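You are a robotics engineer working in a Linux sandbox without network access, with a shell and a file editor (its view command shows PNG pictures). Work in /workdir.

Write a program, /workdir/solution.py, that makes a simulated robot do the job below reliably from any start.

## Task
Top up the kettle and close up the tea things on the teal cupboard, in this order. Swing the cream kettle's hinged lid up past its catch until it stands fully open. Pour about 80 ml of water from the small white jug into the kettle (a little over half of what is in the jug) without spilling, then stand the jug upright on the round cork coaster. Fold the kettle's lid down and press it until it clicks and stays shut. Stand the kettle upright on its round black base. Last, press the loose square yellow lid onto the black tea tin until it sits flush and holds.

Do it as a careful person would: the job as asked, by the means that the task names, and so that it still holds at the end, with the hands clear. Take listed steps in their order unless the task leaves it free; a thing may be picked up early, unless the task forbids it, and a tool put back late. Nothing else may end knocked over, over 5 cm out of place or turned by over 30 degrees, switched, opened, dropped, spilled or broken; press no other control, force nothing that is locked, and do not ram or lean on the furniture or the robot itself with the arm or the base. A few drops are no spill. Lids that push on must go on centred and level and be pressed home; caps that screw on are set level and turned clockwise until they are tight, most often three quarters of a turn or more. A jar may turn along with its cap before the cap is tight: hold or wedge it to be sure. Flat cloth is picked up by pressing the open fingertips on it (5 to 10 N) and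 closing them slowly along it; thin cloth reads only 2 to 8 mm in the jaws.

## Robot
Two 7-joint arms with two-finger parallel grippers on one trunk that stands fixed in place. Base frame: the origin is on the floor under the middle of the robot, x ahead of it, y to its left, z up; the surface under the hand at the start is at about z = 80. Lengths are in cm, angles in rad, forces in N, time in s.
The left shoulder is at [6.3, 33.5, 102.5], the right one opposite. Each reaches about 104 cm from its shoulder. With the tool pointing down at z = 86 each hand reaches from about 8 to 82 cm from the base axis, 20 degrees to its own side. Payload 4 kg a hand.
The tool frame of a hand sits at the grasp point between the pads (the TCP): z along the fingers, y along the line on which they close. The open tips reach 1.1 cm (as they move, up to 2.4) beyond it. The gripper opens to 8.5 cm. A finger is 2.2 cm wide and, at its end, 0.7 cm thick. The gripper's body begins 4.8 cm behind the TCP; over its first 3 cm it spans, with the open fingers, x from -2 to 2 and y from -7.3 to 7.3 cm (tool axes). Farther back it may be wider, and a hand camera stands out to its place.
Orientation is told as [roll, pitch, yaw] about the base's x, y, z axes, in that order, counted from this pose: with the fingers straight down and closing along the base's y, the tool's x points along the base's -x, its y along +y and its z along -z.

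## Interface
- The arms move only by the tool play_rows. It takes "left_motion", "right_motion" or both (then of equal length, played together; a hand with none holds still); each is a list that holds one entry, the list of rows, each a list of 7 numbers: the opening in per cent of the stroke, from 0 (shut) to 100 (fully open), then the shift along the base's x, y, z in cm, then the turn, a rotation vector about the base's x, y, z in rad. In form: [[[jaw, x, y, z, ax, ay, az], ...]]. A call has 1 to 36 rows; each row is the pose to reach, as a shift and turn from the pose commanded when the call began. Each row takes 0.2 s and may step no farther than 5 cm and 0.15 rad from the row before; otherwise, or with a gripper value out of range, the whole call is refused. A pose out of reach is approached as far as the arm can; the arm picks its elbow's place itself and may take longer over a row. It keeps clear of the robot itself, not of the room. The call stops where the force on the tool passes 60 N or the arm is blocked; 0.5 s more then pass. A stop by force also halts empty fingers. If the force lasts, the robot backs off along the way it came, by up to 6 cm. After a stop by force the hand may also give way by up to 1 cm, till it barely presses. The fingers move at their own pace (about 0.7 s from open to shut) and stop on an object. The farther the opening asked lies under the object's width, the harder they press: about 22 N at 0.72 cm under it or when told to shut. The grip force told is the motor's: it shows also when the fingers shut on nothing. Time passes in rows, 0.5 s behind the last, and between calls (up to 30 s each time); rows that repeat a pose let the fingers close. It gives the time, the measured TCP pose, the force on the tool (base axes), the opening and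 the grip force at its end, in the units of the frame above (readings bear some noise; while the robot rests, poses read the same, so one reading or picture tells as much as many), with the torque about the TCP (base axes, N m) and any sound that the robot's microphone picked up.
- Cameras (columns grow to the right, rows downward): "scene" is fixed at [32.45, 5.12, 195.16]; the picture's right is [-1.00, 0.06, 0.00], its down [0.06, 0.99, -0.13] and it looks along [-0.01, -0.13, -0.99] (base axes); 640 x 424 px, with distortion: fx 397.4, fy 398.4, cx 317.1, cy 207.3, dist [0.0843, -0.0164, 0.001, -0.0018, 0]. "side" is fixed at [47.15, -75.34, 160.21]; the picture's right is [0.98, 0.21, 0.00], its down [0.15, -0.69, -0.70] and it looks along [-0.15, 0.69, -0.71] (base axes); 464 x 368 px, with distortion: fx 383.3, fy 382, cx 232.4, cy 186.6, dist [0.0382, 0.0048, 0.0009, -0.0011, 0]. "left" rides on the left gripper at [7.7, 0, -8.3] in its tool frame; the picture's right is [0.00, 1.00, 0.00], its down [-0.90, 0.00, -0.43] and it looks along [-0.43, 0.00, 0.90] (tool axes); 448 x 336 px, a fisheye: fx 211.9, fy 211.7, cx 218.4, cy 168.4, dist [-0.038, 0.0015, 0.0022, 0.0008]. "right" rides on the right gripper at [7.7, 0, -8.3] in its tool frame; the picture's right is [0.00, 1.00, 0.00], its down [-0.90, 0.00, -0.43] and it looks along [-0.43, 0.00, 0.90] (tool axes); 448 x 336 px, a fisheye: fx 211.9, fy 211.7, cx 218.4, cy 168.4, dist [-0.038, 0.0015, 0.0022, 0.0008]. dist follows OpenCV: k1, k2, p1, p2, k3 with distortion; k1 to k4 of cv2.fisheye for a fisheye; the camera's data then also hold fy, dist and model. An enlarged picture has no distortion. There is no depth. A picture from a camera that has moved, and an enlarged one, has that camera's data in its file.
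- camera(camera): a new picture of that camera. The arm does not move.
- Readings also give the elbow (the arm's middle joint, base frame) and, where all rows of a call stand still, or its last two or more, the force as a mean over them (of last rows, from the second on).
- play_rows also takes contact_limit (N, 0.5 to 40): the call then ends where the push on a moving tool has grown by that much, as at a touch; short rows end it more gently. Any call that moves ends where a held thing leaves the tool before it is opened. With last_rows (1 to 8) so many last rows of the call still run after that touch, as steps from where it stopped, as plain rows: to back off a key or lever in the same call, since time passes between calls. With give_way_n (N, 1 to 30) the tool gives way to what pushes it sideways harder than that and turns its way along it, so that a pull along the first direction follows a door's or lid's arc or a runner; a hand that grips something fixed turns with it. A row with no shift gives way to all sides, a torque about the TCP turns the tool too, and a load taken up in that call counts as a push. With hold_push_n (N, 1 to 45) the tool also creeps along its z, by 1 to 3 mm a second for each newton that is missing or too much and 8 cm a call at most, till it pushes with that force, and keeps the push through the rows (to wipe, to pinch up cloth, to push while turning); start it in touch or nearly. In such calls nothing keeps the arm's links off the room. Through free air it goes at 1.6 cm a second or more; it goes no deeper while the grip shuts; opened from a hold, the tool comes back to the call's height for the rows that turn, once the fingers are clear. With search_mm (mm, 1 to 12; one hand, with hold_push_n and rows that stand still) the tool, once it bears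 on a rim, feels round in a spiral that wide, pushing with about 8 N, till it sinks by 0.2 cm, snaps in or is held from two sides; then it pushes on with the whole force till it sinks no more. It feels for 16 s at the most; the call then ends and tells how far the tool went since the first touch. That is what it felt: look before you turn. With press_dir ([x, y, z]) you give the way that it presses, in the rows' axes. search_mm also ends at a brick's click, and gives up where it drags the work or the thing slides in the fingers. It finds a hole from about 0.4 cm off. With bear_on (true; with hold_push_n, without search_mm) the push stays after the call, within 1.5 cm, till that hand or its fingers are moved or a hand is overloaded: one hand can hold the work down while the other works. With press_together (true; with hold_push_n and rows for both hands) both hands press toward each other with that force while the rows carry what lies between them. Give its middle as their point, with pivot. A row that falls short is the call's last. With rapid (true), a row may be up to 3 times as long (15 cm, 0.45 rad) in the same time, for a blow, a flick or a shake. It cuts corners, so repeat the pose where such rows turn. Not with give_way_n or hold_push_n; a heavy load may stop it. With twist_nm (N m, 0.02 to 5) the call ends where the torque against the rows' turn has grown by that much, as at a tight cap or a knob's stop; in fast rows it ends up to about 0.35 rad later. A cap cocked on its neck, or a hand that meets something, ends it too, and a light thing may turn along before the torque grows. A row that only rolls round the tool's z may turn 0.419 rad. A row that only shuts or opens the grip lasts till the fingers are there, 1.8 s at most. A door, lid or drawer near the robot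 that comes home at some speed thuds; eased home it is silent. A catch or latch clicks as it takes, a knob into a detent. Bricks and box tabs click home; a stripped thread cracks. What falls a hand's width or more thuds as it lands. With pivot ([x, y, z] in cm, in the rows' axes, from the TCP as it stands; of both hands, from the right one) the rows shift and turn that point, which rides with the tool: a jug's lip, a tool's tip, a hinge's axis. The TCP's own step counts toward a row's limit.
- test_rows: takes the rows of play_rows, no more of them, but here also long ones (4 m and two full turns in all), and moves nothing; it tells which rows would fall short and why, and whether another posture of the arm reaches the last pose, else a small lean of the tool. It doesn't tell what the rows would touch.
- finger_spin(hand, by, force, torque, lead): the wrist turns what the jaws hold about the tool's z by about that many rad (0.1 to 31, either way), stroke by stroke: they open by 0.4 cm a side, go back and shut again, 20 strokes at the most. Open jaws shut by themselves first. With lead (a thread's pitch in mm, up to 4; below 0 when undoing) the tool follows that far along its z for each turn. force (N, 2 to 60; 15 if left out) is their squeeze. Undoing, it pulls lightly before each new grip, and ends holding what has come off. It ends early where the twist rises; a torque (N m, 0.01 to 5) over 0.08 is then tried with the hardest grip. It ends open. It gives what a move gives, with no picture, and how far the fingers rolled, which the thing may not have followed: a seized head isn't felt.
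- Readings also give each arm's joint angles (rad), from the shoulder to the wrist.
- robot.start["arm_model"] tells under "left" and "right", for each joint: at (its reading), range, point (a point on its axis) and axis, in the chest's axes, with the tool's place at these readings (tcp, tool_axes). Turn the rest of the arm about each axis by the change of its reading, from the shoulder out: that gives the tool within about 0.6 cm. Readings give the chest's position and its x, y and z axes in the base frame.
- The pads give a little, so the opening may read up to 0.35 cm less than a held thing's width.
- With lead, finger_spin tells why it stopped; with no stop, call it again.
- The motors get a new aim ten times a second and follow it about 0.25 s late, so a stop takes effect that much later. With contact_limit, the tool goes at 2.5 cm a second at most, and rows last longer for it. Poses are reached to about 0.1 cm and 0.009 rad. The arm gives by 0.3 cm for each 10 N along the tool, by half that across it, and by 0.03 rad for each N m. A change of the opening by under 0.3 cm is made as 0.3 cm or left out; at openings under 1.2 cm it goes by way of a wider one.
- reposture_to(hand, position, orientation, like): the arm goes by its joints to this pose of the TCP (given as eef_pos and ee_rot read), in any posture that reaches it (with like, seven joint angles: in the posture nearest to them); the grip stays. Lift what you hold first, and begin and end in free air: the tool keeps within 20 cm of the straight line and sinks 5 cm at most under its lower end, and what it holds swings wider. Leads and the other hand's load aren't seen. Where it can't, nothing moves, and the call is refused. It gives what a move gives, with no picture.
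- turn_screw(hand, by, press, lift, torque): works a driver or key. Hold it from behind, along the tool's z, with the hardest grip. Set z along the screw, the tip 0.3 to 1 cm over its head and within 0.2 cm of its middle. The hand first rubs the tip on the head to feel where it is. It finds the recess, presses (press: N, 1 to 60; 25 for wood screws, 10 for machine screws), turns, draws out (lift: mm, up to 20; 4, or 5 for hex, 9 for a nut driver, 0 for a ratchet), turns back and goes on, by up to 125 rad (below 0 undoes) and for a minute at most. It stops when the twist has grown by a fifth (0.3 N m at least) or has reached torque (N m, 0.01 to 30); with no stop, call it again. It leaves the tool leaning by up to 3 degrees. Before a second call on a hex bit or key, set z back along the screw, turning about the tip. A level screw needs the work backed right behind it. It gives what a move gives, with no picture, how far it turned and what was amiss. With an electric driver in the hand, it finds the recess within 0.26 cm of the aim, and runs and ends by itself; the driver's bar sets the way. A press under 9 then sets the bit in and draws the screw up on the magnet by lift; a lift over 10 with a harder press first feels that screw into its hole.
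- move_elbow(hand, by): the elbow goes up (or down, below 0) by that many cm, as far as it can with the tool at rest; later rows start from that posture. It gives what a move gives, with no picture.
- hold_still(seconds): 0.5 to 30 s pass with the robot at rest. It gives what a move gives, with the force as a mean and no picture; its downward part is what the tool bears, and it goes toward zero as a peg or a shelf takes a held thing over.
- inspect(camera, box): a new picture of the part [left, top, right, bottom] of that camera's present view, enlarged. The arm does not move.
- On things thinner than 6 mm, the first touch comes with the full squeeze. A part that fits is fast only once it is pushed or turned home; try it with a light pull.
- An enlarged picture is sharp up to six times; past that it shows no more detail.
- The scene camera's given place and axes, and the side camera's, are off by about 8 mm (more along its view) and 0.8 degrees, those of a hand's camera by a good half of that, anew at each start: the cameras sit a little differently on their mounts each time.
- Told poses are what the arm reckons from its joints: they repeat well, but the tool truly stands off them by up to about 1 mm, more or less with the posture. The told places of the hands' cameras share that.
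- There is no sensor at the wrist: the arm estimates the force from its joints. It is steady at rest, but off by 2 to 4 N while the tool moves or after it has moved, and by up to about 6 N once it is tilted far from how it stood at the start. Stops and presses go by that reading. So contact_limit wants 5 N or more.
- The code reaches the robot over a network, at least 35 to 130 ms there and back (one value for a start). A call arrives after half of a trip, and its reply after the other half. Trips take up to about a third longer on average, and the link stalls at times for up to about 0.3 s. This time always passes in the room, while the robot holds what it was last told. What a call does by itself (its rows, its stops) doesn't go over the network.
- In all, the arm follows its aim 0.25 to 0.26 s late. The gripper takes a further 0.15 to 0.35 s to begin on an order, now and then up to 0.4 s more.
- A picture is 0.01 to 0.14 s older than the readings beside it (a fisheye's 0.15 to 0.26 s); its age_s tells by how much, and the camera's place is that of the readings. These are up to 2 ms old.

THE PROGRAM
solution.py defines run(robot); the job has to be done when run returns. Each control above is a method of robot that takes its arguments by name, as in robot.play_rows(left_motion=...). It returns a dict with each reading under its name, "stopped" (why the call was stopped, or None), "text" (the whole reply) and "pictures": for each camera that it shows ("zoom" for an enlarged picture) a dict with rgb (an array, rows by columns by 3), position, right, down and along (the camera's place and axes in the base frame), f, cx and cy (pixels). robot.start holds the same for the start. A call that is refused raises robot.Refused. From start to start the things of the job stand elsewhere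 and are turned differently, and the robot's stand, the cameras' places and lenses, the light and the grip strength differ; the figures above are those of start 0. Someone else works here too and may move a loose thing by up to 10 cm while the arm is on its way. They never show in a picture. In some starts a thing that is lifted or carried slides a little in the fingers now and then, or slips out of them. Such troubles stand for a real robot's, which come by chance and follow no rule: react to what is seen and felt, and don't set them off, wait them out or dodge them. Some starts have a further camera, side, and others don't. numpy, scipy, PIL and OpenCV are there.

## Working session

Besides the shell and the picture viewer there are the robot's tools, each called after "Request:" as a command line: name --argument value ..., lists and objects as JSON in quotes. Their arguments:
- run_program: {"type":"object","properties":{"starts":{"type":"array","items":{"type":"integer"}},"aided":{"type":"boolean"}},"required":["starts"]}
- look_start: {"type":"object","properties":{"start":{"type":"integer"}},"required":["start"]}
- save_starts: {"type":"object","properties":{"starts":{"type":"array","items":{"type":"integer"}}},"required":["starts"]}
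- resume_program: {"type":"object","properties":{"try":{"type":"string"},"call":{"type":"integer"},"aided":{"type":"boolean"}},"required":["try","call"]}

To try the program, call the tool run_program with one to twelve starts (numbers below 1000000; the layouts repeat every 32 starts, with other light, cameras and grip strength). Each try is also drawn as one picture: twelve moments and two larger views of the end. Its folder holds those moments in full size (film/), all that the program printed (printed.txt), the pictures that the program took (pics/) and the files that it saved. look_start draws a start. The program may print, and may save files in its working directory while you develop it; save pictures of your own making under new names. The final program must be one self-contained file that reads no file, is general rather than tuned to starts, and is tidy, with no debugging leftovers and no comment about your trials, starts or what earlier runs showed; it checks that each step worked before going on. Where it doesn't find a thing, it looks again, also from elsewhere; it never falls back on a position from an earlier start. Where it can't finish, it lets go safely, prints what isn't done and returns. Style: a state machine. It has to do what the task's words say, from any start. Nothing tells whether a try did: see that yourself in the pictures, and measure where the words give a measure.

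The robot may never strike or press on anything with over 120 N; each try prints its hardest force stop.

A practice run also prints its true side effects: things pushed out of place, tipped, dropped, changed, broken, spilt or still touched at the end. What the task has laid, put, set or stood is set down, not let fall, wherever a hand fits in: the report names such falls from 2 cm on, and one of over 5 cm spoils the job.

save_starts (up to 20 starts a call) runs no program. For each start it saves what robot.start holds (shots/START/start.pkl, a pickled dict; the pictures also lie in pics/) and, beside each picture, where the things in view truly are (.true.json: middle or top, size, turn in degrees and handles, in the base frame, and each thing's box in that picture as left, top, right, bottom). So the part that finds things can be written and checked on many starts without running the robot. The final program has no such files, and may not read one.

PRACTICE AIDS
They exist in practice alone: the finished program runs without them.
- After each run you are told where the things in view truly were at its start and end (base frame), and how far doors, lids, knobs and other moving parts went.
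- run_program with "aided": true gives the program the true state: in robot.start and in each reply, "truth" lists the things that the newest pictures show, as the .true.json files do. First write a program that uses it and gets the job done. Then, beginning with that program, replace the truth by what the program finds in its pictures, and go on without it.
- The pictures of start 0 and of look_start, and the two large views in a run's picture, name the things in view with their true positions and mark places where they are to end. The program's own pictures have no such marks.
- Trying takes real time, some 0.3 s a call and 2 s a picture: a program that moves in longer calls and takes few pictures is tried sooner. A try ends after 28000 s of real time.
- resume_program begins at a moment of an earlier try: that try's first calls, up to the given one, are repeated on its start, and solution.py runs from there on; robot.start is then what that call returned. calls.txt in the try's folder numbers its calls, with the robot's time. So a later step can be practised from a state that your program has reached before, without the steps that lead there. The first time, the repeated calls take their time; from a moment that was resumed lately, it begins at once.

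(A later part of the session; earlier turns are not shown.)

```bash
cd /workdir; cat src/a_geometry.py src/b_planner.py
```

```text
"""Top up the kettle and close up the tea things.

Lengths are in cm and angles in rad. A pose is a 4 x 4 matrix in the robot's base frame. A thing's own
frame stands in the middle of its foot, with z up and x toward its handle.
"""
import re
from collections import Counter, namedtuple
from contextlib import contextmanager
from itertools import islice, product

import cv2
import numpy as np
from scipy.ndimage import gaussian_filter1d, map_coordinates
from scipy.optimize import least_squares
from scipy.spatial.transform import Rotation

TABLE, CUPBOARD_DEPTH = 80.0, 43.8
SIDES = {"left": 1, "right": -1}
OTHER = {"left": "right", "right": "left"}
FINGERS_DOWN = np.diag([-1.0, 1.0, -1.0])


class Trouble(Exception):
    """A step did not work out."""


class NoWay(Trouble):
    """The arms cannot do a step as things stand."""


# ----------------------------------------------------------------------------- geometry

def rigid(rotation, position):
    pose = np.eye(4)
    pose[:3, :3], pose[:3, 3] = rotation, position
    return pose


def shift(x=0.0, y=0.0, z=0.0):
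    return rigid(np.eye(3), (x, y, z))


def turn(x=0.0, y=0.0, z=0.0, about=(0.0, 0.0, 0.0)):
    """The turn by the rotation vector (x, y, z) about a point."""
    rotation = Rotation.from_rotvec([x, y, z]).as_matrix()
    return rigid(rotation, np.asarray(about) - rotation @ about)


def standing(x, y, yaw=0.0, z=TABLE):
    return shift(x, y, z) @ turn(z=yaw)


def inverse(pose):
    return np.linalg.inv(pose)


def apply(pose, points):
    return np.asarray(points, float) @ np.swapaxes(pose[..., :3, :3], -1, -2) + (
        pose[..., None, :3, 3] if pose.ndim > 2 else pose[:3, 3])


def unit(vectors):
    return vectors / (np.linalg.norm(vectors, axis=-1, keepdims=True) + 1e-12)


def circle(count):
    return np.arange(count) * 2 * np.pi / count


def yaw_of(pose):
    return np.arctan2(pose[1, 0], pose[0, 0])


def tilt_of(pose):
    return np.arccos(np.clip(abs(pose[2, 2]), 0, 1))


def rotation_between(first, second):
    return Rotation.from_matrix(second[..., :3, :3] @ np.swapaxes(first[..., :3, :3], -1, -2)).as_rotvec()


def apart(first, second):
    """Distance and angle between two poses."""
    return (np.linalg.norm(first[..., :3, 3] - second[..., :3, 3], axis=-1),
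            np.linalg.norm(rotation_between(first, second), axis=-1))


def blend(first, second, part):
    """The pose that lies that part of the way from the first to the second."""
    return rigid(turn(*part * rotation_between(first, second))[:3, :3] @ first[:3, :3],
                 first[:3, 3] + part * (second[:3, 3] - first[:3, 3]))


def tool_at(point, camera_side, lean=(0.0, 0.0), beyond=0.0):
    """The tool with its camera toward an azimuth, its wrist tipped along x and y, and point beyond its TCP."""
    upright = turn(z=camera_side + np.pi) @ rigid(FINGERS_DOWN, 0)
    return shift(*point) @ turn(-lean[1], lean[0]) @ upright @ shift(z=-beyond)


def steps_along(poses, length, angle, eased=False):
    """The poses after the first on the way through all of them, at most a length and an angle apart."""
    poses = np.asarray(poses)
    turns = rotation_between(poses[:-1], poses[1:])
    moves = np.diff(poses[:, :3, 3], axis=0)
    spans = np.maximum(np.linalg.norm(moves, axis=1) / length, np.linalg.norm(turns, axis=1) / angle) + 1e-9
    pace = np.ones(max(1, int(np.ceil(spans.sum()))))
    if eased:
        pace = np.r_[0.3, 0.7, pace[2:], 0.7, 0.3]
    where = np.interp(np.cumsum(pace) / pace.sum() * spans.sum(), np.r_[0, np.cumsum(spans)], np.arange(len(poses)))
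    index = np.minimum(where.astype(int), len(spans) - 1)
    part = (where - index)[:, None]
    steps = poses[index]
    steps[:, :3, :3] = Rotation.from_rotvec(turns[index] * part).as_matrix() @ steps[:, :3, :3]
    steps[:, :3, 3] += moves[index] * part
    return steps


# ----------------------------------------------------------------------------- shapes

# What stands in the way, as upright cylinders in the thing's frame: x, y, radius, bottom, top.
KETTLE_BODY = [(0, 0, 7.9, 0, 6), (0, 0, 7.4, 6, 12), (0, 0, 6.8, 12, 17), (0, 0, 6.2, 17, 19.9),
               (-6.4, 0, 1.8, 15.5, 19.8), (7.3, 0, 1.3, 16.8, 20.3), (9.7, 0, 1.4, 16.5, 19.4),
               (12.1, 0, 1.6, 4, 19), (9.5, 0, 1.6, 3, 6), (4.5, -8.9, 1.8, 0, 3.2)]
SHUT_LID = [(0, 0, 4.0, 19.9, 21.1), (-1.35, 0, 1.3, 21, 22.8)]
OPEN_LID = [(5.3, y, 1.3, 19.9, 30.3) for y in (-4.6, -2.3, 0, 2.3, 4.6)] + [(7.0, 0, 1.3, 26.2, 28.8)]
CYLINDERS = {
    "jug": [(0, 0, 3.8, 0, 6), (0, 0, 3.2, 6, 10), (-3.0, 0, 1.0, 8.5, 10), (4.6, 0, 1.0, 2.5, 9.4),
            (6.6, 0, 1.0, 3.5, 9)],
    "tin": [(x, y, 2.6, 0, 11.4) for x in (-1.6, 1.6) for y in (-1.6, 1.6)],
    "lid": [(0, 0, 5.3, 0, 1.9)],
    "coaster": [(0, 0, 5.0, 0, 0.6)],
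    "base": [(0, 0, 9.0, 0, 2.3)],
    "timer": [(0, 0, 3.6, 0, 5.5)],
    "spoon": [(0, 0, 7.0, 0, 1.5)],
    "plug": [(0, 0, 3.2, -5, 3)],
}

# What is carried, as spheres in the thing's frame: x, y, z, radius.
SPHERES = {
    "jug": [(0, 0, 3.8, 3.8), (0, 0, 6.7, 3.2), (-3.2, 0, 9.4, 0.8), (6.0, 0, 7.6, 1.6), (6.0, 0, 4.8, 1.4)]
    + [(r * np.cos(a), r * np.sin(a), z, 0.8) for a in circle(6) for r, z in ((2.3, 9.3), (2.0, 0.8))],
    "lid": [(x, y, 0.9, 0.9) for x in (-3.2, 0, 3.2) for y in (-3.2, 0, 3.2)],
    "kettle": [(0, 0, 7.5, 7.4), (0, 0, 14.5, 6.7), (-6.6, 0, 18.4, 1.6), (11.9, 0, 17, 1.8), (12.1, 0, 12, 1.6),
               (11.5, 0, 6, 1.8), (4.6, -9.1, 2.2, 1.4)]
    + [(r * np.cos(a), r * np.sin(a), z, 1.8) for a in circle(10) for r, z in ((6.0, 1.8), (4.4, 18.5))],
}
FINGER_SPHERES = 4


def hand_spheres(gap):
    """The hand as spheres in the tool frame, the fingers first."""
    tip, knuckle = 2.4 - 1.3 * (gap / 8.5) ** 2, 6.0 + 1.3 * gap / 8.5
    paired = [(0, gap / 2 + 0.3, tip - 1.1, 1.1), (0, gap / 2 + 0.9, tip - 3.6, 1.4),
              (0, knuckle - 1.9, -5.2, 1.7), (0, knuckle - 1.9, -8.4, 1.9), (0, 1.8, -6.9, 2.1),
              (-3.9, 1.2, -9.5, 1.6), (-3.9, 1.2, -11.0, 1.6), (6.3, 3.0, -15.1, 1.9)]
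    middle = [(8.0, 0, -9.8, 2.0), (5.3, 0, -11.8, 2.2), (6.3, 0, -15.1, 1.9), (0, 0, -11.8, 3.8), (0, 0, -15.2, 3.9),
              (0, 0, -19.0, 4.2), (0, 0, -23.0, 4.8), (0, 0, -27.0, 5.0), (0, 0, -31.0, 5.6)]
    return np.array([(x, side * y, z, r) for x, y, z, r in paired for side in (-1, 1)] + middle)


class World:
    """Where the things stand, and how much room they leave."""

    ROBOT = [(6, 33, 6.5, 0, 108), (6, -33, 6.5, 0, 108), (-3, 0, 6, 0, 200)]

    def __init__(self):
        self.poses = {}
        self.wall = 62.0
        self.kettle_open = False

    def cylinders(self, name):
        if name == "kettle":
            return KETTLE_BODY + (OPEN_LID if self.kettle_open else SHUT_LID)
        return CYLINDERS[name]

    def room(self, centres, radii, exempt=None, on_table=None):
        """The free distance round each sphere. exempt maps a thing to the spheres that may touch it."""
        room = np.minimum(self.wall - centres[..., 0], centres[..., 2] - TABLE + (0 if on_table is None else 9 * on_table))
        for x, y, radius, _, top in self.ROBOT:
            side = np.hypot(centres[..., 0] - x, centres[..., 1] - y) - radius
            room = np.minimum(room, np.maximum(side, centres[..., 2] - top))
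        for name, pose in self.poses.items():
            parts = np.array(self.cylinders(name))
            middles = apply(pose, parts[:, :3] * (1, 1, 0))
            extent = (np.hypot(parts[:, 0], parts[:, 1]) + parts[:, 2]).max()
            near = centres[..., 2] - radii < pose[2, 3] + parts[:, 4].max() + 5
            near &= np.hypot(centres[..., 0] - pose[0, 3], centres[..., 1] - pose[1, 3]) - radii < extent + 5
            if exempt and name in exempt:
                near &= ~exempt[name]
            offsets = centres[near][:, None] - middles
            side = np.hypot(offsets[..., 0], offsets[..., 1]) - parts[:, 2]
            ends = np.maximum(offsets[..., 2] - parts[:, 4], parts[:, 3] - offsets[..., 2])
            distance = np.where((side > 0) & (ends > 0), np.hypot(side, ends), np.maximum(side, ends))
            room[near] = np.minimum(room[near], distance.min(axis=1))
        return room - radii

    def hidden(self, eye, points, but):
        """The share of the points that things other than one hide from an eye."""
        sights = points[:, None] + np.linspace(0.15, 0.85, 8)[:, None] * (eye - points)[:, None]
        return (self.room(sights, 0.0, {name: np.True_ for name in but}).min(axis=1) < 0).mean()


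# ----------------------------------------------------------------------------- planning

class Arm:
    """One arm's kinematics, for many postures at once."""

    def __init__(self, model, chest):
        self.rest = np.array(model["at"])
        self.limits = np.array(model["range"])
        self.points = np.array(model["point"]) + chest
        self.axes = unit(np.array(model["axis"]))
        self.tool = rigid(np.array(model["tool_axes"]).T, np.array(model["tcp"]) + chest)
        self.shoulder = self.points[1]
        self.twists = np.zeros((7, 4, 4))
        self.twists[:, :3, :3] = np.cross(np.eye(3), self.axes[:, None])
        self.twists[:, :3, 3] = np.cross(self.points, self.axes)

    def chain(self, joints):
        """The tool's pose, and a point on each joint with its axis."""
        change = (joints - self.rest)[..., None, None]
        links = np.eye(4) + np.sin(change) * self.twists + (1 - np.cos(change)) * (self.twists @ self.twists)
        for index in range(1, 7):
            links[:, index] = links[:, index - 1] @ links[:, index]
        points = np.einsum("njab,jb->nja", links[..., :3, :3], self.points) + links[..., :3, 3]
        return links[:, 6] @ self.tool, points, np.einsum("njab,jb->nja", links[..., :3, :3], self.axes)

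    def follow(self, start, paths):
        """The postures along tool paths of equal length, with the least joint motion as the robot does it."""
        joints, postures, places = np.tile(start, (len(paths), 1)), [], []
        for goal in np.swapaxes(paths, 0, 1):
            for _ in range(2):
                tool, points, axes = self.chain(joints)
                twist = 0.5 * np.cross(tool[:, :3, :3], goal[:, :3, :3], axis=1).sum(axis=2)
                error = np.concatenate([(goal[:, :3, 3] - tool[:, :3, 3]) / 100, twist], axis=1)
                jacobian = np.concatenate([np.cross(axes, tool[:, None, :3, 3] - points) / 100, axes], axis=2)
                square = np.swapaxes(jacobian, 1, 2) @ jacobian + 1e-5 * np.eye(6)
                joints = joints + np.clip((jacobian @ np.linalg.solve(square, error[..., None]))[..., 0], -0.6, 0.6)
            postures.append(joints)
            places.append(points[:, (1, 3, 5)])
        return np.stack(postures, axis=1), np.stack(places, axis=1)

    @staticmethod
    def link_centres(places):
        """Points along the upper arm and the forearm, from the places of shoulder, elbow and wrist."""
        weights = [(0.6, 0.4, 0), (0.3, 0.7, 0), (0, 1, 0), (0, 0.75, 0.25), (0, 0.5, 0.5), (0, 0.25, 0.75)]
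        return np.einsum("kj,...ja->...ka", np.array(weights), places)


Load = namedtuple("Load", "name in_tool")
Option = namedtuple("Option", "poses cost detail", defaults=(0.0, None))
Route = namedtuple("Route", "hand way poses detail joints cost")


class Planner:
    """Picks, from ways of doing a step, those that the arm can reach and follow without touching anything."""

    def __init__(self, world, arms):
        self.world, self.arms = world, arms
        self.joints = {hand: arm.rest for hand, arm in arms.items()}
        self.random = np.random.default_rng(0)
        self.effort = 1

    def search(self, routes, efforts=(1, 2, 3)):
        """The best result of a search for routes, which is repeated with more options and other detours."""
        found = None
        for self.effort in efforts:
            found = routes()
            if found:
                break
        self.effort = 1
        return found[0] if found and isinstance(found, list) else found

    def insist(self, routes, what):
        found = self.search(routes)
        if not found:
            raise NoWay(f"found no way to {what}")
        return found

    def body(self, hand):
        """Spheres that cover an arm as it stands."""
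        tool, points, _ = self.arms[hand].chain(self.joints[hand][None])
        spheres = hand_spheres(8.5)
        links = Arm.link_centres(points[0, (1, 3, 5), :])
        return np.vstack([apply(tool[0], spheres[:, :3]), links]), np.r_[spheres[:, 3], np.full(len(links), 6.0)]

    def hand_room(self, poses, gap, load=None, touch=(), ignore=(), seated=False):
        """The free distance round the hand and its load at each pose. Fingers and load may meet things in touch."""
        spheres = hand_spheres(gap)
        count = len(spheres)
        if load:
            carried = np.array(SPHERES[load.name])
            spheres = np.vstack([spheres, np.c_[apply(load.in_tool, carried[:, :3]), carried[:, 3]]])
        index = np.arange(len(spheres))
        working = (index < FINGER_SPHERES) | (index >= count)
        exempt = {name: working for name in touch}
        exempt.update({name: index >= 0 for name in list(ignore) + ([load.name] if load else [])})
        return self.world.room(apply(poses, spheres[:, :3]), spheres[:, 3], exempt, working if seated else None).min(axis=-1)

    def detour(self, hand, start, goal, style, level):
        """Poses to pass between start and goal. With level, the tool turns only about the vertical."""
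        if style == 0:
            return [goal]
        draw = self.random.uniform
        low = max(start[2, 3], goal[2, 3])
        height = draw(low, max(low + 3, 118.0 if style > 3 else 108.0))
        middle = turn(*rotation_between(start, goal) / 2) @ start
        middle[:3, 3] = *(start[:2, 3] + goal[:2, 3]) / 2, height
        if style > 2:
            middle[:2, 3] = np.minimum(middle[:2, 3] + draw((-14, -12), (4, 12)), (self.world.wall - 14, 60))
        if style % 2 == 0 and level:
            middle[:3, :3] = turn(z=draw(-np.pi, np.pi))[:3, :3] @ middle[:3, :3]
        elif style % 2 == 0:
            home = unit(self.arms[hand].shoulder[:2] - middle[:2, 3])
            middle = tool_at(middle[:3, 3], draw(-np.pi, np.pi), draw(0, 0.6) * home + draw(-0.35, 0.35, 2))
        rise, fall = ([shift(z=draw(0.5, 1.0) * (height - end[2, 3])) @ end] if end[2, 3] < height - 4 else []
                      for end in (start, goal))
        return rise + [middle] + fall + [goal]

    def routes(self, hand, options, gap, load=None, touch=(), ignore=(), joints=None, tight=0.5, keep=20, tries=10):
        """The options that can be done, cheapest first, each with the way from the present posture to its start."""
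        arm = self.arms[hand]
        joints = self.joints[hand] if joints is None else joints
        start = arm.chain(joints[None])[0][0]
        ranked = []
        for option in options:
            poses = np.array(option.poses)
            reach = np.linalg.norm(poses[:, :3, 3] - 31 * poses[:, :3, 2] - arm.shoulder, axis=1)
            if reach.min() > 26.5 and reach.max() < 72.5:
                steps = steps_along(np.concatenate([poses[:1], poses]), 2.0, 0.1)
                room = self.hand_room(steps, gap, load, touch, ignore, seated=True).min()
                if room > tight:
                    strain = max(0, reach.max() - 66) / 6 + max(0, 32 - reach.min()) / 6
                    ranked.append((option.cost + strain + max(0, 2.5 - room), option, steps))
        ranked.sort(key=lambda entry: entry[0])

        candidates = []
        for cost, option, steps in ranked[:keep * self.effort]:
            ends = self.hand_room(np.array([start, option.poses[0]]), gap, load, ignore=ignore)
            needed = min(1.8, ends.min() - 0.15)
            for style in range(tries + (tries > 1) * 3 * (self.effort - 1)):
                way = self.detour(hand, start, option.poses[0], style, level=load is not None)
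                travel = steps_along([start] + way, 3.0, 0.12)
                room = self.hand_room(travel, gap, load, ignore=ignore)
                if room.min() > needed:
                    crowding = 0.05 * np.maximum(0, 3.5 - room).sum()
                    candidates.append((cost + crowding + 0.015 * len(travel), option, way, np.concatenate([travel, steps])))
        if not candidates:
            return []

        length = max(len(path) for *_, path in candidates)
        paths = np.array([path[np.minimum(np.arange(length), len(path) - 1)] for *_, path in candidates])
        postures, places = arm.follow(joints, paths)
        slack = np.minimum(postures - arm.limits[:, 0], arm.limits[:, 1] - postures)
        first_slack = np.minimum(joints - arm.limits[:, 0], arm.limits[:, 1] - joints)
        slack = np.where(slack > first_slack - 0.02, np.maximum(slack, 0.15), slack).min(axis=(1, 2))
        jumps = np.abs(np.diff(postures, axis=1, prepend=np.tile(joints, (len(paths), 1, 1)))).max(axis=2)
        links = Arm.link_centres(places)
        link_room = self.world.room(links[:, :, 1:], 5.5, {name: np.True_ for name in ignore}).min(axis=(1, 2))
        centres, radii = self.body(OTHER[hand])
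        own = np.concatenate([links, apply(paths, [(0, 0, -z) for z in (2, 10, 20, 31)])], axis=2)[:, ::2]
        squares = (own ** 2).sum(axis=-1)[..., None] + (centres ** 2).sum(axis=-1) - 2 * own @ centres.T
        arm_room = (np.sqrt(np.maximum(squares, 0)) - radii - 8).min(axis=(1, 2, 3))

        best = {}
        for index, (cost, option, way, _) in enumerate(candidates):
            if slack[index] > 0.1 and jumps[index].max() < 0.45 and link_room[index] > 1 and arm_room[index] > 0:
                cost += (0.08 * jumps[index].sum() + 4 * max(0, 0.4 - slack[index])
                         + 5 * max(0, jumps[index].max() - 0.22) + 0.5 * max(0, abs(postures[index, -1, 2]) - 0.6))
                if id(option) not in best or cost < best[id(option)].cost:
                    best[id(option)] = Route(hand, way, option.poses, option.detail, postures[index, -1], cost)
        return sorted(best.values(), key=lambda route: route.cost)
```

```bash
cd /workdir; cat src/c_options.py src/d_controls.py src/e_vision.py src/e_water.py src/f_eyes.py
```

```text
# ----------------------------------------------------------------------------- ways of doing each step

HINGE, KNOB, KNOB_TOP, LID_SWING = (6.05, 0, 19.9), (-1.35, 0, 22.25), 22.75, np.radians(82)
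KETTLE_TOE, KETTLE_HANG, KETTLE_LIFT = (-7.3, 0, 0), np.radians(33), 3.5
JUG_LIP, POUR_END = (-3.95, 0, 10), np.radians(80)
COASTER_TOP, BASE_FLOOR, TIN_SEAT = 0.6, 1.7, 10.1
STAND_OFF = 9.0


def backed(pose, distance=STAND_OFF):
    return pose @ shift(z=-distance)


def knob_pose(swing, camera_side, leans, sideways):
    """The tool on the knob of the lid at that angle, in the kettle's frame."""
    part = swing / LID_SWING
    lean = (leans[0] + part * (leans[1] - leans[0]), sideways * (0.35 + 0.65 * part))
    return tool_at(apply(turn(y=swing, about=HINGE), KNOB), camera_side, lean, beyond=1.55 + 0.3 * abs(sideways))


def swing_options(kettle, opening):
    """Take the knob, swing the lid along its arc and draw back."""
    angles = np.linspace(0, LID_SWING, 13)[::1 if opening else -1]
    for side, first, last, sideways in product((0, np.pi), (-0.25, 0, 0.25), (-0.2, 0, 0.25, 0.5), (0, -0.25, 0.25)):
        arc = [kettle @ knob_pose(angle, side, (first, last), sideways) for angle in angles]
        yield Option([backed(arc[0], 5)] + arc + [backed(arc[-1], 5)], 2 * abs(first) + abs(last) + 6 * abs(sideways))


def press_options(point):
    """Press down on a point with the tips of the shut fingers."""
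    for side, (size, toward) in product(circle(12), [(0, 0)] + list(product((0.15, 0.3), circle(6)))):
        touch = tool_at(point, side, size * np.array([np.cos(toward), np.sin(toward)]), beyond=2.4)
        yield Option([shift(z=3) @ touch, touch], 5 * size)


def put_options(hold, stands, lift):
    """Lower a held thing onto one of the stands and draw the hand back. hold is the tool in the thing's frame."""
    for stand, cost in stands:
        yield Option([shift(z=lift) @ stand @ hold, stand @ hold, backed(stand @ hold, 6)], cost, (stand, 0))


def take_options(stands, holds, lift):
    """Reach for a thing by one of the holds and lift it."""
    for (stand, extra), (hold, cost) in product(stands, holds):
        pose = stand @ hold
        yield Option([backed(pose), pose, shift(z=lift) @ pose], cost + extra, (stand, hold))


# From above round the neck, to move the upright jug.
JUG_TOP_HOLDS = [(turn(z=side + off) @ tool_at((0, 0, 8.8), 0, (lean, 0)), 4 * abs(lean) + abs(off))
                 for side in (0, np.pi) for off in (0, -0.5, 0.5) for lean in (0, -0.2, 0.2, -0.4, 0.4)]
# From the side with one finger through the handle: the jug cannot swivel between the pads as it pours.
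JUG_SIDE_HOLDS = [(tool_at((0, 0, 6.15), -side * np.pi / 2, (0, side * lean)), cost)
                  for side in (-1, 1) for lean, cost in ((1.0, 0), (1.15, 0.1), (1.3, 0.3), (0.88, 0.8))]
KETTLE_HOLDS = [(tool_at((8.3, 0, 18.7), side, (lean, 0)), 2 * abs(lean - 0.25))
                for side in (0, np.pi) for lean in (0.25, 0.5, 0.75, 0, -0.2, -0.4)]
LID_HOLDS = [(turn(z=side) @ tool_at((0, 0, 1.45 + 1.1 * abs(lean)), 0, (lean, 0)), 3 * abs(lean))
             for side in circle(4) for lean in (0, -0.2, 0.2, -0.4, 0.4)]


def pouring_jug(mouth, tilt, height):
    """The jug at that tilt, its lip over the kettle's mouth, which is a pose with x toward the jug."""
    back = np.interp(tilt, (0, 0.45, 0.8, 1.1), (5.0, 3.5, 2.5, 2.0))
    rise = max(height, np.interp(tilt, (0, 0.45, 0.8, 1.1), (12.5, 10.0, 6.5, 4.0)))
    return mouth @ shift(back, 0, rise) @ turn(y=-tilt) @ shift(*-np.array(JUG_LIP))


def pour_options(kettle, hold, heights=(4.0, 5.5, 7.0)):
    for side, off, height in product(circle(24), (0.5, 2.0), heights):
        mouth = kettle @ shift(-off, 0, 19.7) @ turn(z=side)
        tilts = np.linspace(0, POUR_END, 9)
        poses = [pouring_jug(mouth, tilt, height) @ hold for tilt in np.r_[tilts, tilts[-2::-1]]]
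        yield Option(poses, 0.6 * (height - 4.0) + 0.5 * off, (mouth, height))


def rocking(kettle, hold, hanging=None, hang=KETTLE_HANG, drag=0.0, swing=0.0):
    """The tool while it rocks the kettle over its toe to the angle at which it hangs, dragging and swinging it.

    The handle may swivel between the pads on the way, from hold to hanging.
    """
    return [kettle @ turn(z=swing * max(0, 1.2 * part - 0.2), about=KETTLE_TOE) @ shift(drag * part)
            @ turn(y=-part * hang, about=KETTLE_TOE) @ (hold if hanging is None else blend(hold, hanging, part))
            for part in np.linspace(0, 1, 7)]


def kettle_take_options(kettle):
    on_table = kettle[2, 3] < TABLE + 0.5
    for (hold, cost), drag, swing in product(KETTLE_HOLDS, (0, 5, 10) if on_table else (0,), (0, -0.5, 0.5)):
        rock = rocking(kettle, hold, drag=drag, swing=swing)
        poses = [backed(rock[0], 6)] + rock + [shift(z=KETTLE_LIFT) @ rock[-1]]
        yield Option(poses, cost + 0.1 * abs(drag - 5) + 2 * abs(swing), (kettle, hold))


def kettle_put_options(hold, hang, stands):
    """Lower the hanging kettle onto its toe and rock it down."""
    for (stand, cost), swivel in product(stands, (0, -0.25, 0.25)):
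        rock = rocking(stand, hold @ turn(y=swivel), hold, hang)[::-1]
        poses = [shift(z=TABLE + KETTLE_LIFT - stand[2, 3]) @ rock[0]] + rock + [backed(rock[-1], 4)]
        yield Option(poses, cost + 12 * abs(swivel), (stand, swivel))


def sliding(start, goal, long_way, lead):
    """The kettle's poses as it slides from start to goal. With lead, it turns earlier or later than it moves."""
    angle = yaw_of(goal @ inverse(start))
    angle -= long_way * np.sign(angle) * 2 * np.pi
    parts = np.linspace(0, 1, 13)
    moved, turned = (np.clip(parts * (1 + abs(lead)) - max(0, sign * lead), 0, 1) for sign in (1, -1))
    return np.array([shift(*move * (goal[:3, 3] - start[:3, 3])) @ start @ turn(z=part * angle)
                     for move, part in zip(moved, turned)])


def look_options(point, distance, slants):
    """Have a point in front of the camera and clear of the fingers, seen at one of the slants from straight above."""
    for (slant, cost), toward, side in product(slants, circle(8), circle(8)):
        if slant or not toward:
            sight = tool_at(point, side, slant * np.array([np.cos(toward), np.sin(toward)]))
            for off in (0.0, 0.2):
                yield Option([sight @ shift(z=-distance) @ turn(y=off) @ shift(-7.7, 0, 8.4)], cost + off)


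def overview_options(hand, outward):
    """High over the cupboard, the camera on the far side and looking down."""
    for x, camera in product((38, 34), (0, -0.4, 0.4)):
        yield Option([tool_at((x, SIDES[hand] * outward, 116), camera, (-0.55, 0))], abs(camera) + (38 - x) / 8)


# ----------------------------------------------------------------------------- moving

# The length and the angle of one row.
BRISK, STEADY, GENTLE, CREEP = (4.5, 0.12), (2.6, 0.09), (1.2, 0.06), (0.4, 0.03)
HOME_POSTURE = [-0.52, -0.32, 0.0, 1.89, -0.29, 1.1, 0.6]


class Slipped(Trouble):
    """A held thing left the fingers."""


class Controls:
    """The robot's controls, in terms of tool poses."""

    def __init__(self, robot, planner):
        self.robot, self.planner = robot, planner
        self.readings = dict(robot.start)
        self.openings = {hand: 8.5 for hand in SIDES}
        self.heard = Counter()

    def call(self, control, **arguments):
        try:
            reply = getattr(self.robot, control)(**arguments)
        except self.robot.Refused as refusal:
            raise Trouble(f"{control} was refused: {refusal}")
        self.readings.update(reply)
        self.heard.update(re.findall(r"click|snap", " ".join(re.findall(r"heard:.*", reply["text"]))))
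        for hand in SIDES:
            self.planner.joints[hand] = np.array(self.readings[f"{hand}_joint angles"])
        return reply

    def pose(self, hand):
        rotation = Rotation.from_euler("xyz", self.readings[f"{hand}_ee_rot"]).as_matrix()
        return rigid(rotation @ FINGERS_DOWN, self.readings[f"{hand}_eef_pos"])

    def gap(self, hand):
        return self.readings[f"{hand}_finger_gap"]

    def force(self, hand):
        return np.array(self.readings[f"{hand}_wrist_force"])

    def play(self, hand, steps, **limits):
        """Play one row for each pose, and tell why the call was stopped, if it was."""
        start, steps = self.pose(hand), np.asarray(steps)
        rows = np.c_[np.full(len(steps), self.openings[hand] / 0.085), steps[:, :3, 3] - start[:3, 3],
                     rotation_between(start, steps)]
        reply = self.call("play_rows", **{f"{hand}_motion": [rows.clip(max=100).tolist()]}, **limits)
        if "left the tool" in reply["text"]:
            raise Slipped("the thing slipped out of the fingers")
        return reply["stopped"]

    def move(self, hand, poses, pace, rest=0, slack=1.5, **limits):
        """Go through the poses and rest for some rows. With limits, tell whether they ended the move."""
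        steps = steps_along([self.pose(hand)] + list(poses), pace[0] / 2, pace[1] / 2)
        while len(steps):
            start = self.pose(hand)
            fits = apart(start, steps[:2 * (33 - rest)])[1] < 2.0
            count = len(fits) if fits.all() else fits.argmin()
            rows = steps_along([start] + list(steps[:count]), *pace, eased=True)
            steps = steps[count:]
            stopped = self.play(hand, np.concatenate([rows] + [rows[-1:]] * rest)[:36], **limits)
            if stopped and limits:
                return True
            distance, angle = apart(self.pose(hand), rows[-1])
            if stopped or distance > slack or angle > slack / 15:
                raise Trouble(f"the {hand} hand did not get where it should ({stopped or 'it fell short'})")
        return False

    def travel(self, hand, options, pace=BRISK):
        """Take the empty hand to the best of the options."""
        gap = max(self.gap(hand), self.openings[hand])
        options = list(options)
        route = self.planner.insist(lambda: self.planner.routes(hand, options, gap, tries=16), f"move the {hand} hand on")
        self.move(hand, route.way, pace, rest=2)

    def park(self, hand):
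        """Take the hand out of the way, to where its camera has an overview, and the arm to its home posture."""
        options = list(overview_options(hand, 42))
        home, here = options[0].poses[0], self.pose(hand)
        if apart(here, home)[0] > 1:
            aside = [Option([rigid(turn(z=angle)[:3, :3] @ here[:3, :3], home[:3, 3])], 8) for angle in circle(6)]
            self.travel(hand, options + aside)
        if np.abs(self.planner.joints[hand] - HOME_POSTURE).max() > 0.15:
            angles = Rotation.from_matrix(home[:3, :3] @ FINGERS_DOWN).as_euler("xyz")
            self.call("reposture_to", hand=hand, position=home[:3, 3].tolist(), orientation=angles.tolist(), like=HOME_POSTURE)
        self.openings[hand] = 8.5
        self.wait(hand, 3)

    def wait(self, hand, rows, **limits):
        return self.play(hand, [self.pose(hand)] * rows, **limits)

    def grip(self, hand, opening):
        """Drive the fingers to an opening and give the one they reach."""
        self.openings[hand] = opening
        self.wait(hand, 5)
        return self.gap(hand)


# ----------------------------------------------------------------------------- pictures

CAMERA_MOUNT = rigid(np.array([[0, 1, 0], [-0.9024, 0, -0.4309], [-0.4309, 0, 0.9024]]).T, (7.7, 0, -8.4))
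PAD_BOXES = ((90, 180, 170, 290), (265, 180, 345, 290))


class View:
    """A picture with the pose of its camera and the spheres of the robot that hide things in it."""

    def __init__(self, picture, pose, blockers):
        self.rgb, self.pose, self.blockers = picture["rgb"], pose, blockers
        self.focal, self.centre = picture["f"], np.array([picture["cx"], picture["cy"]])
        self.fisheye = picture.get("dist")

    def project(self, points):
        local = (points - self.pose[:3, 3]) @ self.pose[:3, :3]
        if self.fisheye is None:
            return local[..., :2] / np.maximum(local[..., 2:], 1e-3) * self.focal + self.centre
        angle = np.arctan2(np.linalg.norm(local[..., :2], axis=-1), local[..., 2])[..., None]
        bent = angle * np.polyval(np.r_[self.fisheye[::-1], 1], angle ** 2)
        return unit(local[..., :2]) * bent * self.focal + self.centre


# ----------------------------------------------------------------------------- the water in the jug

# The jug's outside: heights and radii.
JUG_PROFILE = ((0, 1.25, 2.25, 3.0, 3.75, 4.5, 6.25, 7.25, 8.25, 9.0, 10), (2.7, 3.1, 3.43, 3.64, 3.73, 3.67, 3.29, 3.05, 2.94, 2.99, 3.1))
JUG_WALL, JUG_FLOOR, JUG_SILL = 0.3, 0.5, (-3.7, 9.9)


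def inner_radius(height):
    return np.interp(height, *JUG_PROFILE) - JUG_WALL


def volume_under(point, tilt):
    """The ml that the tilted jug holds under the level plane through a point (x, z) of it."""
    heights = np.linspace(JUG_FLOOR, 10, 400)
    radii = inner_radius(heights)
    edge = np.clip((point[0] + (point[1] - heights) / np.tan(max(tilt, 1e-6))) / radii, -1, 1)
    return (radii ** 2 * (np.arccos(-edge) + edge * np.sqrt(1 - edge ** 2))).mean() * (10 - JUG_FLOOR)


def tilt_that_keeps(volume):
    tilts = np.linspace(np.pi / 2, 0.5, 60)
    return np.interp(volume, [volume_under(JUG_SILL, tilt) for tilt in tilts], tilts)


# ----------------------------------------------------------------------------- looking

# For each thing: the point to look at, the radius round it that has to be seen, and from how far.
SIGHTS = {"kettle": ((2.5, 0, 18), 13.5, 28), "jug": ((1.8, 0, 7), 7.5, 23), "coaster": ((0, 0, 0.6), 7, 25),
          "base": ((0, 0, 2), 11, 28), "tin": ((0, 0, 11), 6.5, 19), "lid": ((0, 0, 1.5), 7, 20)}
FROM_ABOVE, ASLANT = ((0, 0), (0.2, 0.6), (0.4, 1.8), (0.6, 4)), ((0.65, 0), (0.5, 1))


class Eyes:
    """Finds and measures the things with the hands' cameras."""

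    def __init__(self, world, planner, controls):
        self.world, self.planner, self.controls = world, planner, controls
        self.mounts = {hand: CAMERA_MOUNT for hand in SIDES}
        self.lenses = {}

    def view(self, hand, picture):
        spheres = hand_spheres(self.controls.gap(hand))[:10]
        centres, radii = self.planner.body(OTHER[hand])
        tool = self.controls.pose(hand)
        blockers = np.vstack([np.c_[apply(tool, spheres[:, :3]), spheres[:, 3] * 1.25], np.c_[centres, radii]])
        return View(picture, tool @ self.mounts[hand], blockers)

    def picture(self, hand):
        self.lenses[hand] = self.controls.call("camera", camera=hand)["pictures"][hand]
        return self.view(hand, self.lenses[hand])

    def enlarge(self, hand, box):
        return self.view(hand, self.controls.call("inspect", camera=hand, box=[int(edge) for edge in box])["pictures"]["zoom"])

    def close_up(self, hand, point, radius):
        """An enlarged picture of a ball round a point."""
        whole = self.view(hand, self.lenses[hand])
        sight = apply(inverse(whole.pose), point)
        reach = whole.focal * np.arcsin(min(0.9, radius / np.linalg.norm(sight))) * 1.08
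        middle, size = whole.project(np.asarray(point)), np.array(whole.rgb.shape[1::-1])
        low = np.clip(middle - reach, 0, size - 40)
        return self.enlarge(hand, np.r_[low, np.clip(middle + reach, low + 40, size)])

    def calibrate(self, hand):
        """Find how the camera sits on its mount from where it sees the pads of the open fingers."""
        views = [self.enlarge(hand, box) for box in PAD_BOXES]
        self.mounts[hand] = fit_mount(views, self.controls.pose(hand), self.mounts[hand])

    def survey(self):
        """Look over the whole top from four places and note where everything stands. The hands end parked."""
        views = []
        for hand in SIDES:
            self.controls.park(hand)
        for hand in SIDES:
            if hand not in self.lenses:
                self.calibrate(hand)
            self.controls.travel(hand, overview_options(hand, 10))
            views.append(self.picture(hand))
            self.controls.park(hand)
            views.append(self.picture(hand))
        self.take_stock(views)

    def confirm(self, name, hand):
        """Measure a thing from where the hand is."""
        point, radius, _ = SIGHTS[name]
        view = self.close_up(hand, apply(self.world.poses[name], point), radius)
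        self.world.poses[name] = self.measure(name, view, self.world.poses[name])
        return self.world.poses[name]

    def study(self, name, hand=None, slants=FROM_ABOVE):
        """Go where a thing is seen well and measure it. Gives the hand that looked."""
        point, radius, distance = SIGHTS[name]
        point = apply(self.world.poses[name], point)
        outline = point + 0.6 * radius * np.c_[np.cos(circle(6)), np.sin(circle(6)), np.zeros(6)]
        options = [option._replace(cost=option.cost + 12 * self.world.hidden(
            apply(option.poses[0], CAMERA_MOUNT[:3, 3]), outline, [name])) for option in look_options(point, distance, slants)]
        route = self.planner.insist(lambda: cheapest_first(
            route for hand in ([hand] if hand else SIDES)
            for route in self.planner.routes(hand, options, 8.5, tight=1.5, keep=40, tries=5)), f"look at the {name}")
        self.controls.openings[route.hand] = 8.5
        self.controls.move(route.hand, route.way, BRISK, rest=2)
        self.confirm(name, route.hand)
        return route.hand

    def hold_on(self, name, hand, hold):
        """The tool's pose in the frame of the thing that it holds."""
        tool = self.controls.pose(hand)
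        point, radius = HELD_SIGHTS[name]
        view = self.close_up(hand, apply(tool @ inverse(hold), point), radius)
        return inverse(self.measure(name, view, tool @ inverse(hold), held=True)) @ tool


HELD_SIGHTS = {"kettle": ((2, 0, 20), 10), "jug": ((0, 0, 8.5), 5.5), "lid": ((0, 0, 1.5), 6)}
```

```bash
cd /workdir; cat src/g_choices.py; cat dev/aided.py dev/run_aided.py
```

```text
# ----------------------------------------------------------------------------- looking ahead

KNOB_OPENING, HANDLE_OPENING, JUG_WIDTH = 4.6, 5.0, 7.1
JUG_LIFT, LID_LIFT = 2.0, 3.0


def cheapest_first(routes):
    return sorted(routes, key=lambda route: route.cost)


def varied(routes, count):
    """The first of the routes that differ in their hand or hold."""
    firsts = {}
    for route in routes:
        firsts.setdefault((route.hand, id(route.detail[1])), route)
    return list(firsts.values())[:count]


class Choices:
    """Chooses hands, holds and places so that the steps that follow can be done too."""

    def __init__(self, world, planner):
        self.world, self.planner = world, planner

    @contextmanager
    def supposing(self, kettle_open=None, **poses):
        before = dict(self.world.poses), self.world.kettle_open
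        self.world.poses.update(poses)
        if kettle_open is not None:
            self.world.kettle_open = kettle_open
        try:
            yield
        finally:
            self.world.poses, self.world.kettle_open = before

    def either_hand(self, options, gap, **how):
        options = list(options)
        return cheapest_first(route for hand in SIDES for route in self.planner.routes(hand, options, gap, **how))

    def swings(self, opening, **how):
        with self.supposing(kettle_open=not opening):
            options = swing_options(self.world.poses["kettle"], opening)
            return self.either_hand(options, KNOB_OPENING, touch=["kettle"], **how)

    def pours(self, hand, hold, **how):
        options = pour_options(self.world.poses["kettle"], hold)
        return self.planner.routes(hand, options, JUG_WIDTH, Load("jug", inverse(hold)), **how)

    def takes(self, name, **how):
        pose = self.world.poses[name]
        if name == "kettle":
            return self.either_hand(kettle_take_options(pose), HANDLE_OPENING, touch=[name], **how)
        holds, lift = (JUG_TOP_HOLDS, JUG_LIFT) if name == "jug" else (LID_HOLDS, LID_LIFT)
        return self.either_hand(take_options([(pose, 0)], holds, lift), 8.5, touch=[name], **how)

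    def puts(self, name, hand, hold, stands, onto=(), hang=KETTLE_HANG, **how):
        if name == "kettle":
            options, gap = kettle_put_options(hold, hang, stands), HANDLE_OPENING
        else:
            options, gap = put_options(hold, stands, JUG_LIFT if name == "jug" else LID_LIFT), 8.5
        return self.planner.routes(hand, options, gap, Load(name, inverse(hold)), touch=onto, **how)

    def transfers(self, name, stands, onto=(), **how):
        """Pairs of routes that take a thing and put it on one of the stands, the cheapest first."""
        pairs = [(take, put) for take in varied(self.takes(name, keep=40, **how), 5 * self.planner.effort)
                 for put in self.puts(name, take.hand, take.detail[1], stands, onto, joints=take.joints, **how)]
        return sorted(pairs, key=lambda pair: pair[0].cost + pair[1].cost)

    def stands_on(self, name):
        """The ways in which its partner may stand on a thing. The kettle's handle and switch keep off the mains cord."""
        height, count = {"coaster": (COASTER_TOP, 24), "base": (BASE_FLOOR, 24), "tin": (TIN_SEAT, 4)}[name]
        pose = self.world.poses[name]
        stands = [standing(*pose[:2, 3], yaw_of(pose) + angle, TABLE + height) for angle in circle(count)]
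        if name != "base":
            return [(stand, 0.0) for stand in stands]
        cords = [np.arctan2(*apply(inverse(stand), self.world.poses["plug"][:3, 3])[1::-1]) for stand in stands]
        return list(zip(stands, np.interp(np.degrees(cords), (-180, -110, -60, 30, 70, 110, 180), (2, 2, 6, 6, 0, 0, 2))))

    def own_room(self, name, poses):
        """The free distance round a thing at each of the poses on the table."""
        spheres = np.array(SPHERES[name])
        return self.world.room(apply(poses, spheres[:, :3]), spheres[:, 3], {name: np.True_}, np.True_).min(axis=1)

    def free_stands(self, name, spacing, count):
        """Places on the bare top where a thing could stand, costed by their distance from where it is."""
        here = self.world.poses[name]
        front = self.world.wall - CUPBOARD_DEPTH + (10 if name == "kettle" else 6)
        spots = [here[:2, 3]] + list(product(np.arange(front, self.world.wall - 6, spacing), np.arange(-30, 31, spacing)))
        stands = np.array([standing(x, y, yaw) for (x, y), yaw in product(spots, circle(count))])
        room = self.own_room(name, stands)
        return [(stand, apart(here, stand)[0] / 8 + max(0, 3 - free)) for stand, free in zip(stands, room) if free > 1.5]

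    def pouring_take(self, **how):
        """A way to take the jug from the side, where it stands, from which it can be poured."""
        options = take_options([(self.world.poses["jug"], 0)], JUG_SIDE_HOLDS, JUG_LIFT)
        found = []
        with self.supposing(kettle_open=True):
            for take in self.either_hand(options, 8.5, touch=["jug"], **how):
                hold = take.detail[1]
                pours = self.pours(take.hand, hold, joints=take.joints, **how)
                if len(pours) > 1:
                    direct = self.puts("jug", take.hand, hold, self.stands_on("coaster"), ["coaster"], joints=pours[0].joints)
                    found.append(take._replace(cost=take.cost + pours[0].cost + (direct[0].cost if direct else 4)))
        return min(found, key=lambda take: take.cost, default=None)

    def pouring_holds(self, **how):
        """The hands and holds with which the kettle could be filled with ease, the best first."""
        found = []
        with self.supposing(kettle_open=True):
            for hold, cost in JUG_SIDE_HOLDS:
                options = [option for option in pour_options(self.world.poses["kettle"], hold, heights=(4.0, 5.5))
                           if self.planner.hand_room(np.array(option.poses[:9]), JUG_WIDTH, Load("jug", inverse(hold))).min() > how["tight"]]
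                for hand in SIDES:
                    routes = self.planner.routes(hand, options, JUG_WIDTH, ignore=["jug"], keep=8, tries=6, **how)
                    if routes and routes[0].cost < 5:
                        found.append((routes[0].cost + cost, hand, hold))
        return sorted(found, key=lambda entry: entry[0])

    def jug_move(self, **how):
        """Routes that move the jug to where it can be taken for pouring."""
        stands = self.free_stands("jug", 7.0, 12)
        tried, found = [], []
        for _, hand, hold in self.pouring_holds(**how):
            with self.supposing(kettle_open=True):
                options = take_options(stands, [(hold, 0)], JUG_LIFT)
                takes = self.planner.routes(hand, options, 8.5, ignore=["jug"], keep=60, tries=5, **how)
            for stand in [take.detail[0] for take in takes if id(take.detail[0]) not in tried][:3]:
                tried.append(id(stand))
                with self.supposing(jug=stand):
                    take = self.pouring_take(**how)
                pairs = take and self.transfers("jug", [(stand, 0)], tight=0.4)
                if pairs:
                    found.append((take.cost + pairs[0][0].cost + pairs[0][1].cost, pairs[0]))
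            if len(found) >= 3:
                break
        return min(found, key=lambda entry: entry[0], default=(0, None))[1]

    def slides(self, stands):
        """For each of the stands in turn that can be reached, a route that slides the kettle there by its handle."""
        here = self.world.poses["kettle"]
        grips = self.either_hand(take_options([(here, 0)], KETTLE_HOLDS, 0.1), HANDLE_OPENING, touch=["kettle"], tight=0.3)
        needed = min(1.2, self.own_room("kettle", here[None])[0] - 0.2)
        for stand in stands if grips else []:
            paths = [(sliding(here, stand, long_way, lead), 2 * long_way + 0.3 * abs(lead))
                     for long_way, lead in product((0, 1), (0, -1, 1))]
            paths = [(path, cost) for path, cost in paths if self.own_room("kettle", path).min() > needed]
            found = []
            for grip in varied(grips, 6):
                hold = grip.detail[1]
                options = [Option(list(shift(z=0.1) @ path @ hold), cost) for path, cost in paths]
                for slide in self.planner.routes(grip.hand, options, HANDLE_OPENING, Load("kettle", inverse(hold)),
                                                 joints=grip.joints, tight=min(0.3, needed), tries=1):
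                    found.append(grip._replace(poses=grip.poses[:2] + slide.poses, detail=stand, cost=grip.cost + slide.cost))
            if found:
                yield cheapest_first(found)[0]

    def kettle_slide(self, serves):
        """A route that slides the kettle to where it serves. Near places with the handle to the right come first."""
        ranked = sorted(self.free_stands("kettle", 6.0, 8), key=lambda entry: (
            entry[1] + 1.5 * entry[0][1, 0] + max(0, entry[0][0, 3] - 50) / 4 + self.planner.random.uniform(0, self.planner.effort)))
        for route in islice(self.slides(stand for stand, _ in ranked), 8):
            with self.supposing(kettle=route.detail):
                if serves():
                    return route


# development stand-in for the Eyes, working from the truth
import pickle, time, sys
np.set_printoptions(precision=2,suppress=True,linewidth=200)
def pp(P): return '(%.1f %.1f %.1f y%.0f t%.0f)'%(P[0,3],P[1,3],P[2,3],np.degrees(yaw_of(P)),np.degrees(tilt_of(P)))
NAMES=dict(kettle=('kettle',(2.8,0,9.8)),jug=('milk jug',(1.8,0,5)),coaster=('coaster',(0,0,.3)),base=('kettle base',(0,0,1.13)),tin=('tea tin',(0,0,5.63)),lid=('lid',(0,0,.9)),timer=('kitchen timer',(0,0,1.7)),spoon=('teaspoon',(0,0,.7)),plug=('kettle plug',(0,0,0)))
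def true_pose(T,name):
    n,c=NAMES[name]
    if name=='base' and 'electric kettle base' in T: return standing(*T['electric kettle base']['top'][:2])
    if n not in T: return None
    t=T[n]; P=shift(*t['centre'])@turn(z=np.radians(t['yaw']) if name not in('coaster','base','plug') else 0)
    if name=='kettle': P=P@turn(y=-np.radians(t['tilt']))
    return P@shift(*-np.array(c))
def fit_mount(views,tool,mount): return mount
class TruthEyes(Eyes):
    def __init__(s,world,planner,controls):
        super().__init__(world,planner,controls); s.c=controls; s.truth={t['name']:t for t in controls.robot.start['truth']}; s.n=0; s.carried=set(); s.off=OFFSET(s.truth)
        call=controls.call
        def spy(control,**a):
            r=call(control,**a)
            for t in r.get('truth') or []:
                o=s.truth.get(t['name']); s.truth[t['name']]=t
                if o and 'centre' in t and t['name'] in [v[0] for k,v in NAMES.items() if k!=s.job.held] and t['name'] not in s.carried and np.linalg.norm(np.subtract(o['centre'],t['centre']))>.8: print('     MOVED',t['name'],o['centre'],o.get('yaw'),t['centre'],t.get('yaw'),'t',s.c.readings['time_s'])
                s.carried.discard(t['name'])
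            if s.job.held: s.carried.add(NAMES[s.job.held][0])
            for l in r['text'].split('\n'):
                if control!='move_elbow' and not l.startswith(('left_','right_','chest','time_s','truth')) and 'joints allow' not in l and 'so far' not in l and control not in('camera','inspect') and l.strip(): print('     ~',l[:150])
            if control in('camera','inspect'): s.pic=(a['camera'],list(r['pictures'].values())[0])
            return r
        controls.call=spy
    def keep(s,tag,**more):
        cam,p=s.pic
        pickle.dump(dict(cam=cam,pic=p,tag=tag,tools={h:s.c.pose(h) for h in SIDES},gap={h:s.c.gap(h) for h in SIDES},joints=dict(s.planner.joints),truth=dict(s.truth),poses=dict(s.world.poses),open=s.world.kettle_open,state=s.job.state,**more),open('pic%03d_%s.pkl'%(s.n,tag),'wb')); s.n+=1
    def shot(s,cam,tag=None):
        s.c.call('camera',camera=cam)
        if tag: s.keep(tag)
    def picture(s,hand):
        v=super().picture(hand); s.keep('survey'); return v
    def calibrate(s,hand):
        for box in PAD_BOXES: s.enlarge(hand,box); s.keep('finger')
    def take_stock(s,views):
        s.shot('scene','scene'); o=s.off; s.world.wall=68.1+o[0]
        s.world.poses.update(timer=standing(57+o[0],38+o[1]),spoon=standing(35+o[0],37+o[1]),plug=standing(68.3+o[0],-46+o[1],0,98))
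        for n in NAMES:
            P=true_pose(s.truth,n)
            if P is not None and n!='plug': s.world.poses[n]=P
    def measure(s,name,view,guess,held=False):
        if name=='kettle': s.world.kettle_open=s.truth['kettle lid']['now']>60
        kind=sys._getframe(2).f_code.co_name; s.keep(('held' if held else kind)+'_'+name,guess=guess)
        P=true_pose(s.truth,name); c=NAMES[name][1]; d=apply(P,c)-apply(guess,c); a=np.degrees(yaw_of(inverse(guess)@P))
        if np.linalg.norm(d)>.5 or abs(a)>4: print('   held' if held else '   see',name,'off',d,'yaw %.0f'%a,'tilt',s.truth.get(NAMES[name][0],{}).get('tilt'),'t',s.c.readings['time_s'])
        if name=='tin' and kind=='correction':
            r=np.random.default_rng(int(P[0,3]*100)); e=r.choice([.1,.2,.3])*unit(r.normal(size=2)); a=r.choice([-2,0,2]); print('   tin error',e,a); P=P@shift(*e)@turn(z=np.radians(a))
        return P
def OFFSET(T):
    for n,p in(('lid',(46,27)),('kitchen timer',(57,38)),('teaspoon',(35,37)),('kettle plug',(66.8,-46))):
        if n in T: return np.array(T[n]['centre'][:2])-p
    return np.zeros(2)
Eyes=TruthEyes
PlainJob,plain_run=Job,run
class Job(PlainJob):
    def __init__(s,robot):
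        super().__init__(robot); s.eyes.job=s; s.log=[]; globals()['JOB']=s
        for n in 'survey arrange open_lid take_jug pour set_jug centre_jug close_lid move_kettle centre_kettle set_lid press_lid'.split():
            def w(f=getattr(s,n),n=n): s.state=n; s.log.append('%s@%.0f'%(n,s.controls.readings['time_s'])); return f()
            setattr(s,n,w)
def run(robot):
    try: plain_run(robot)
    finally: open('log.txt','w').write(' '.join(JOB.log))
    JOB.eyes.shot('scene'); print(JOB.state,{n:pp(true_pose(JOB.eyes.truth,n)) for n in('kettle','base','jug','coaster','lid','tin')},JOB.eyes.truth['lid']['tilt'],JOB.eyes.truth['kettle lid']['now'])
```

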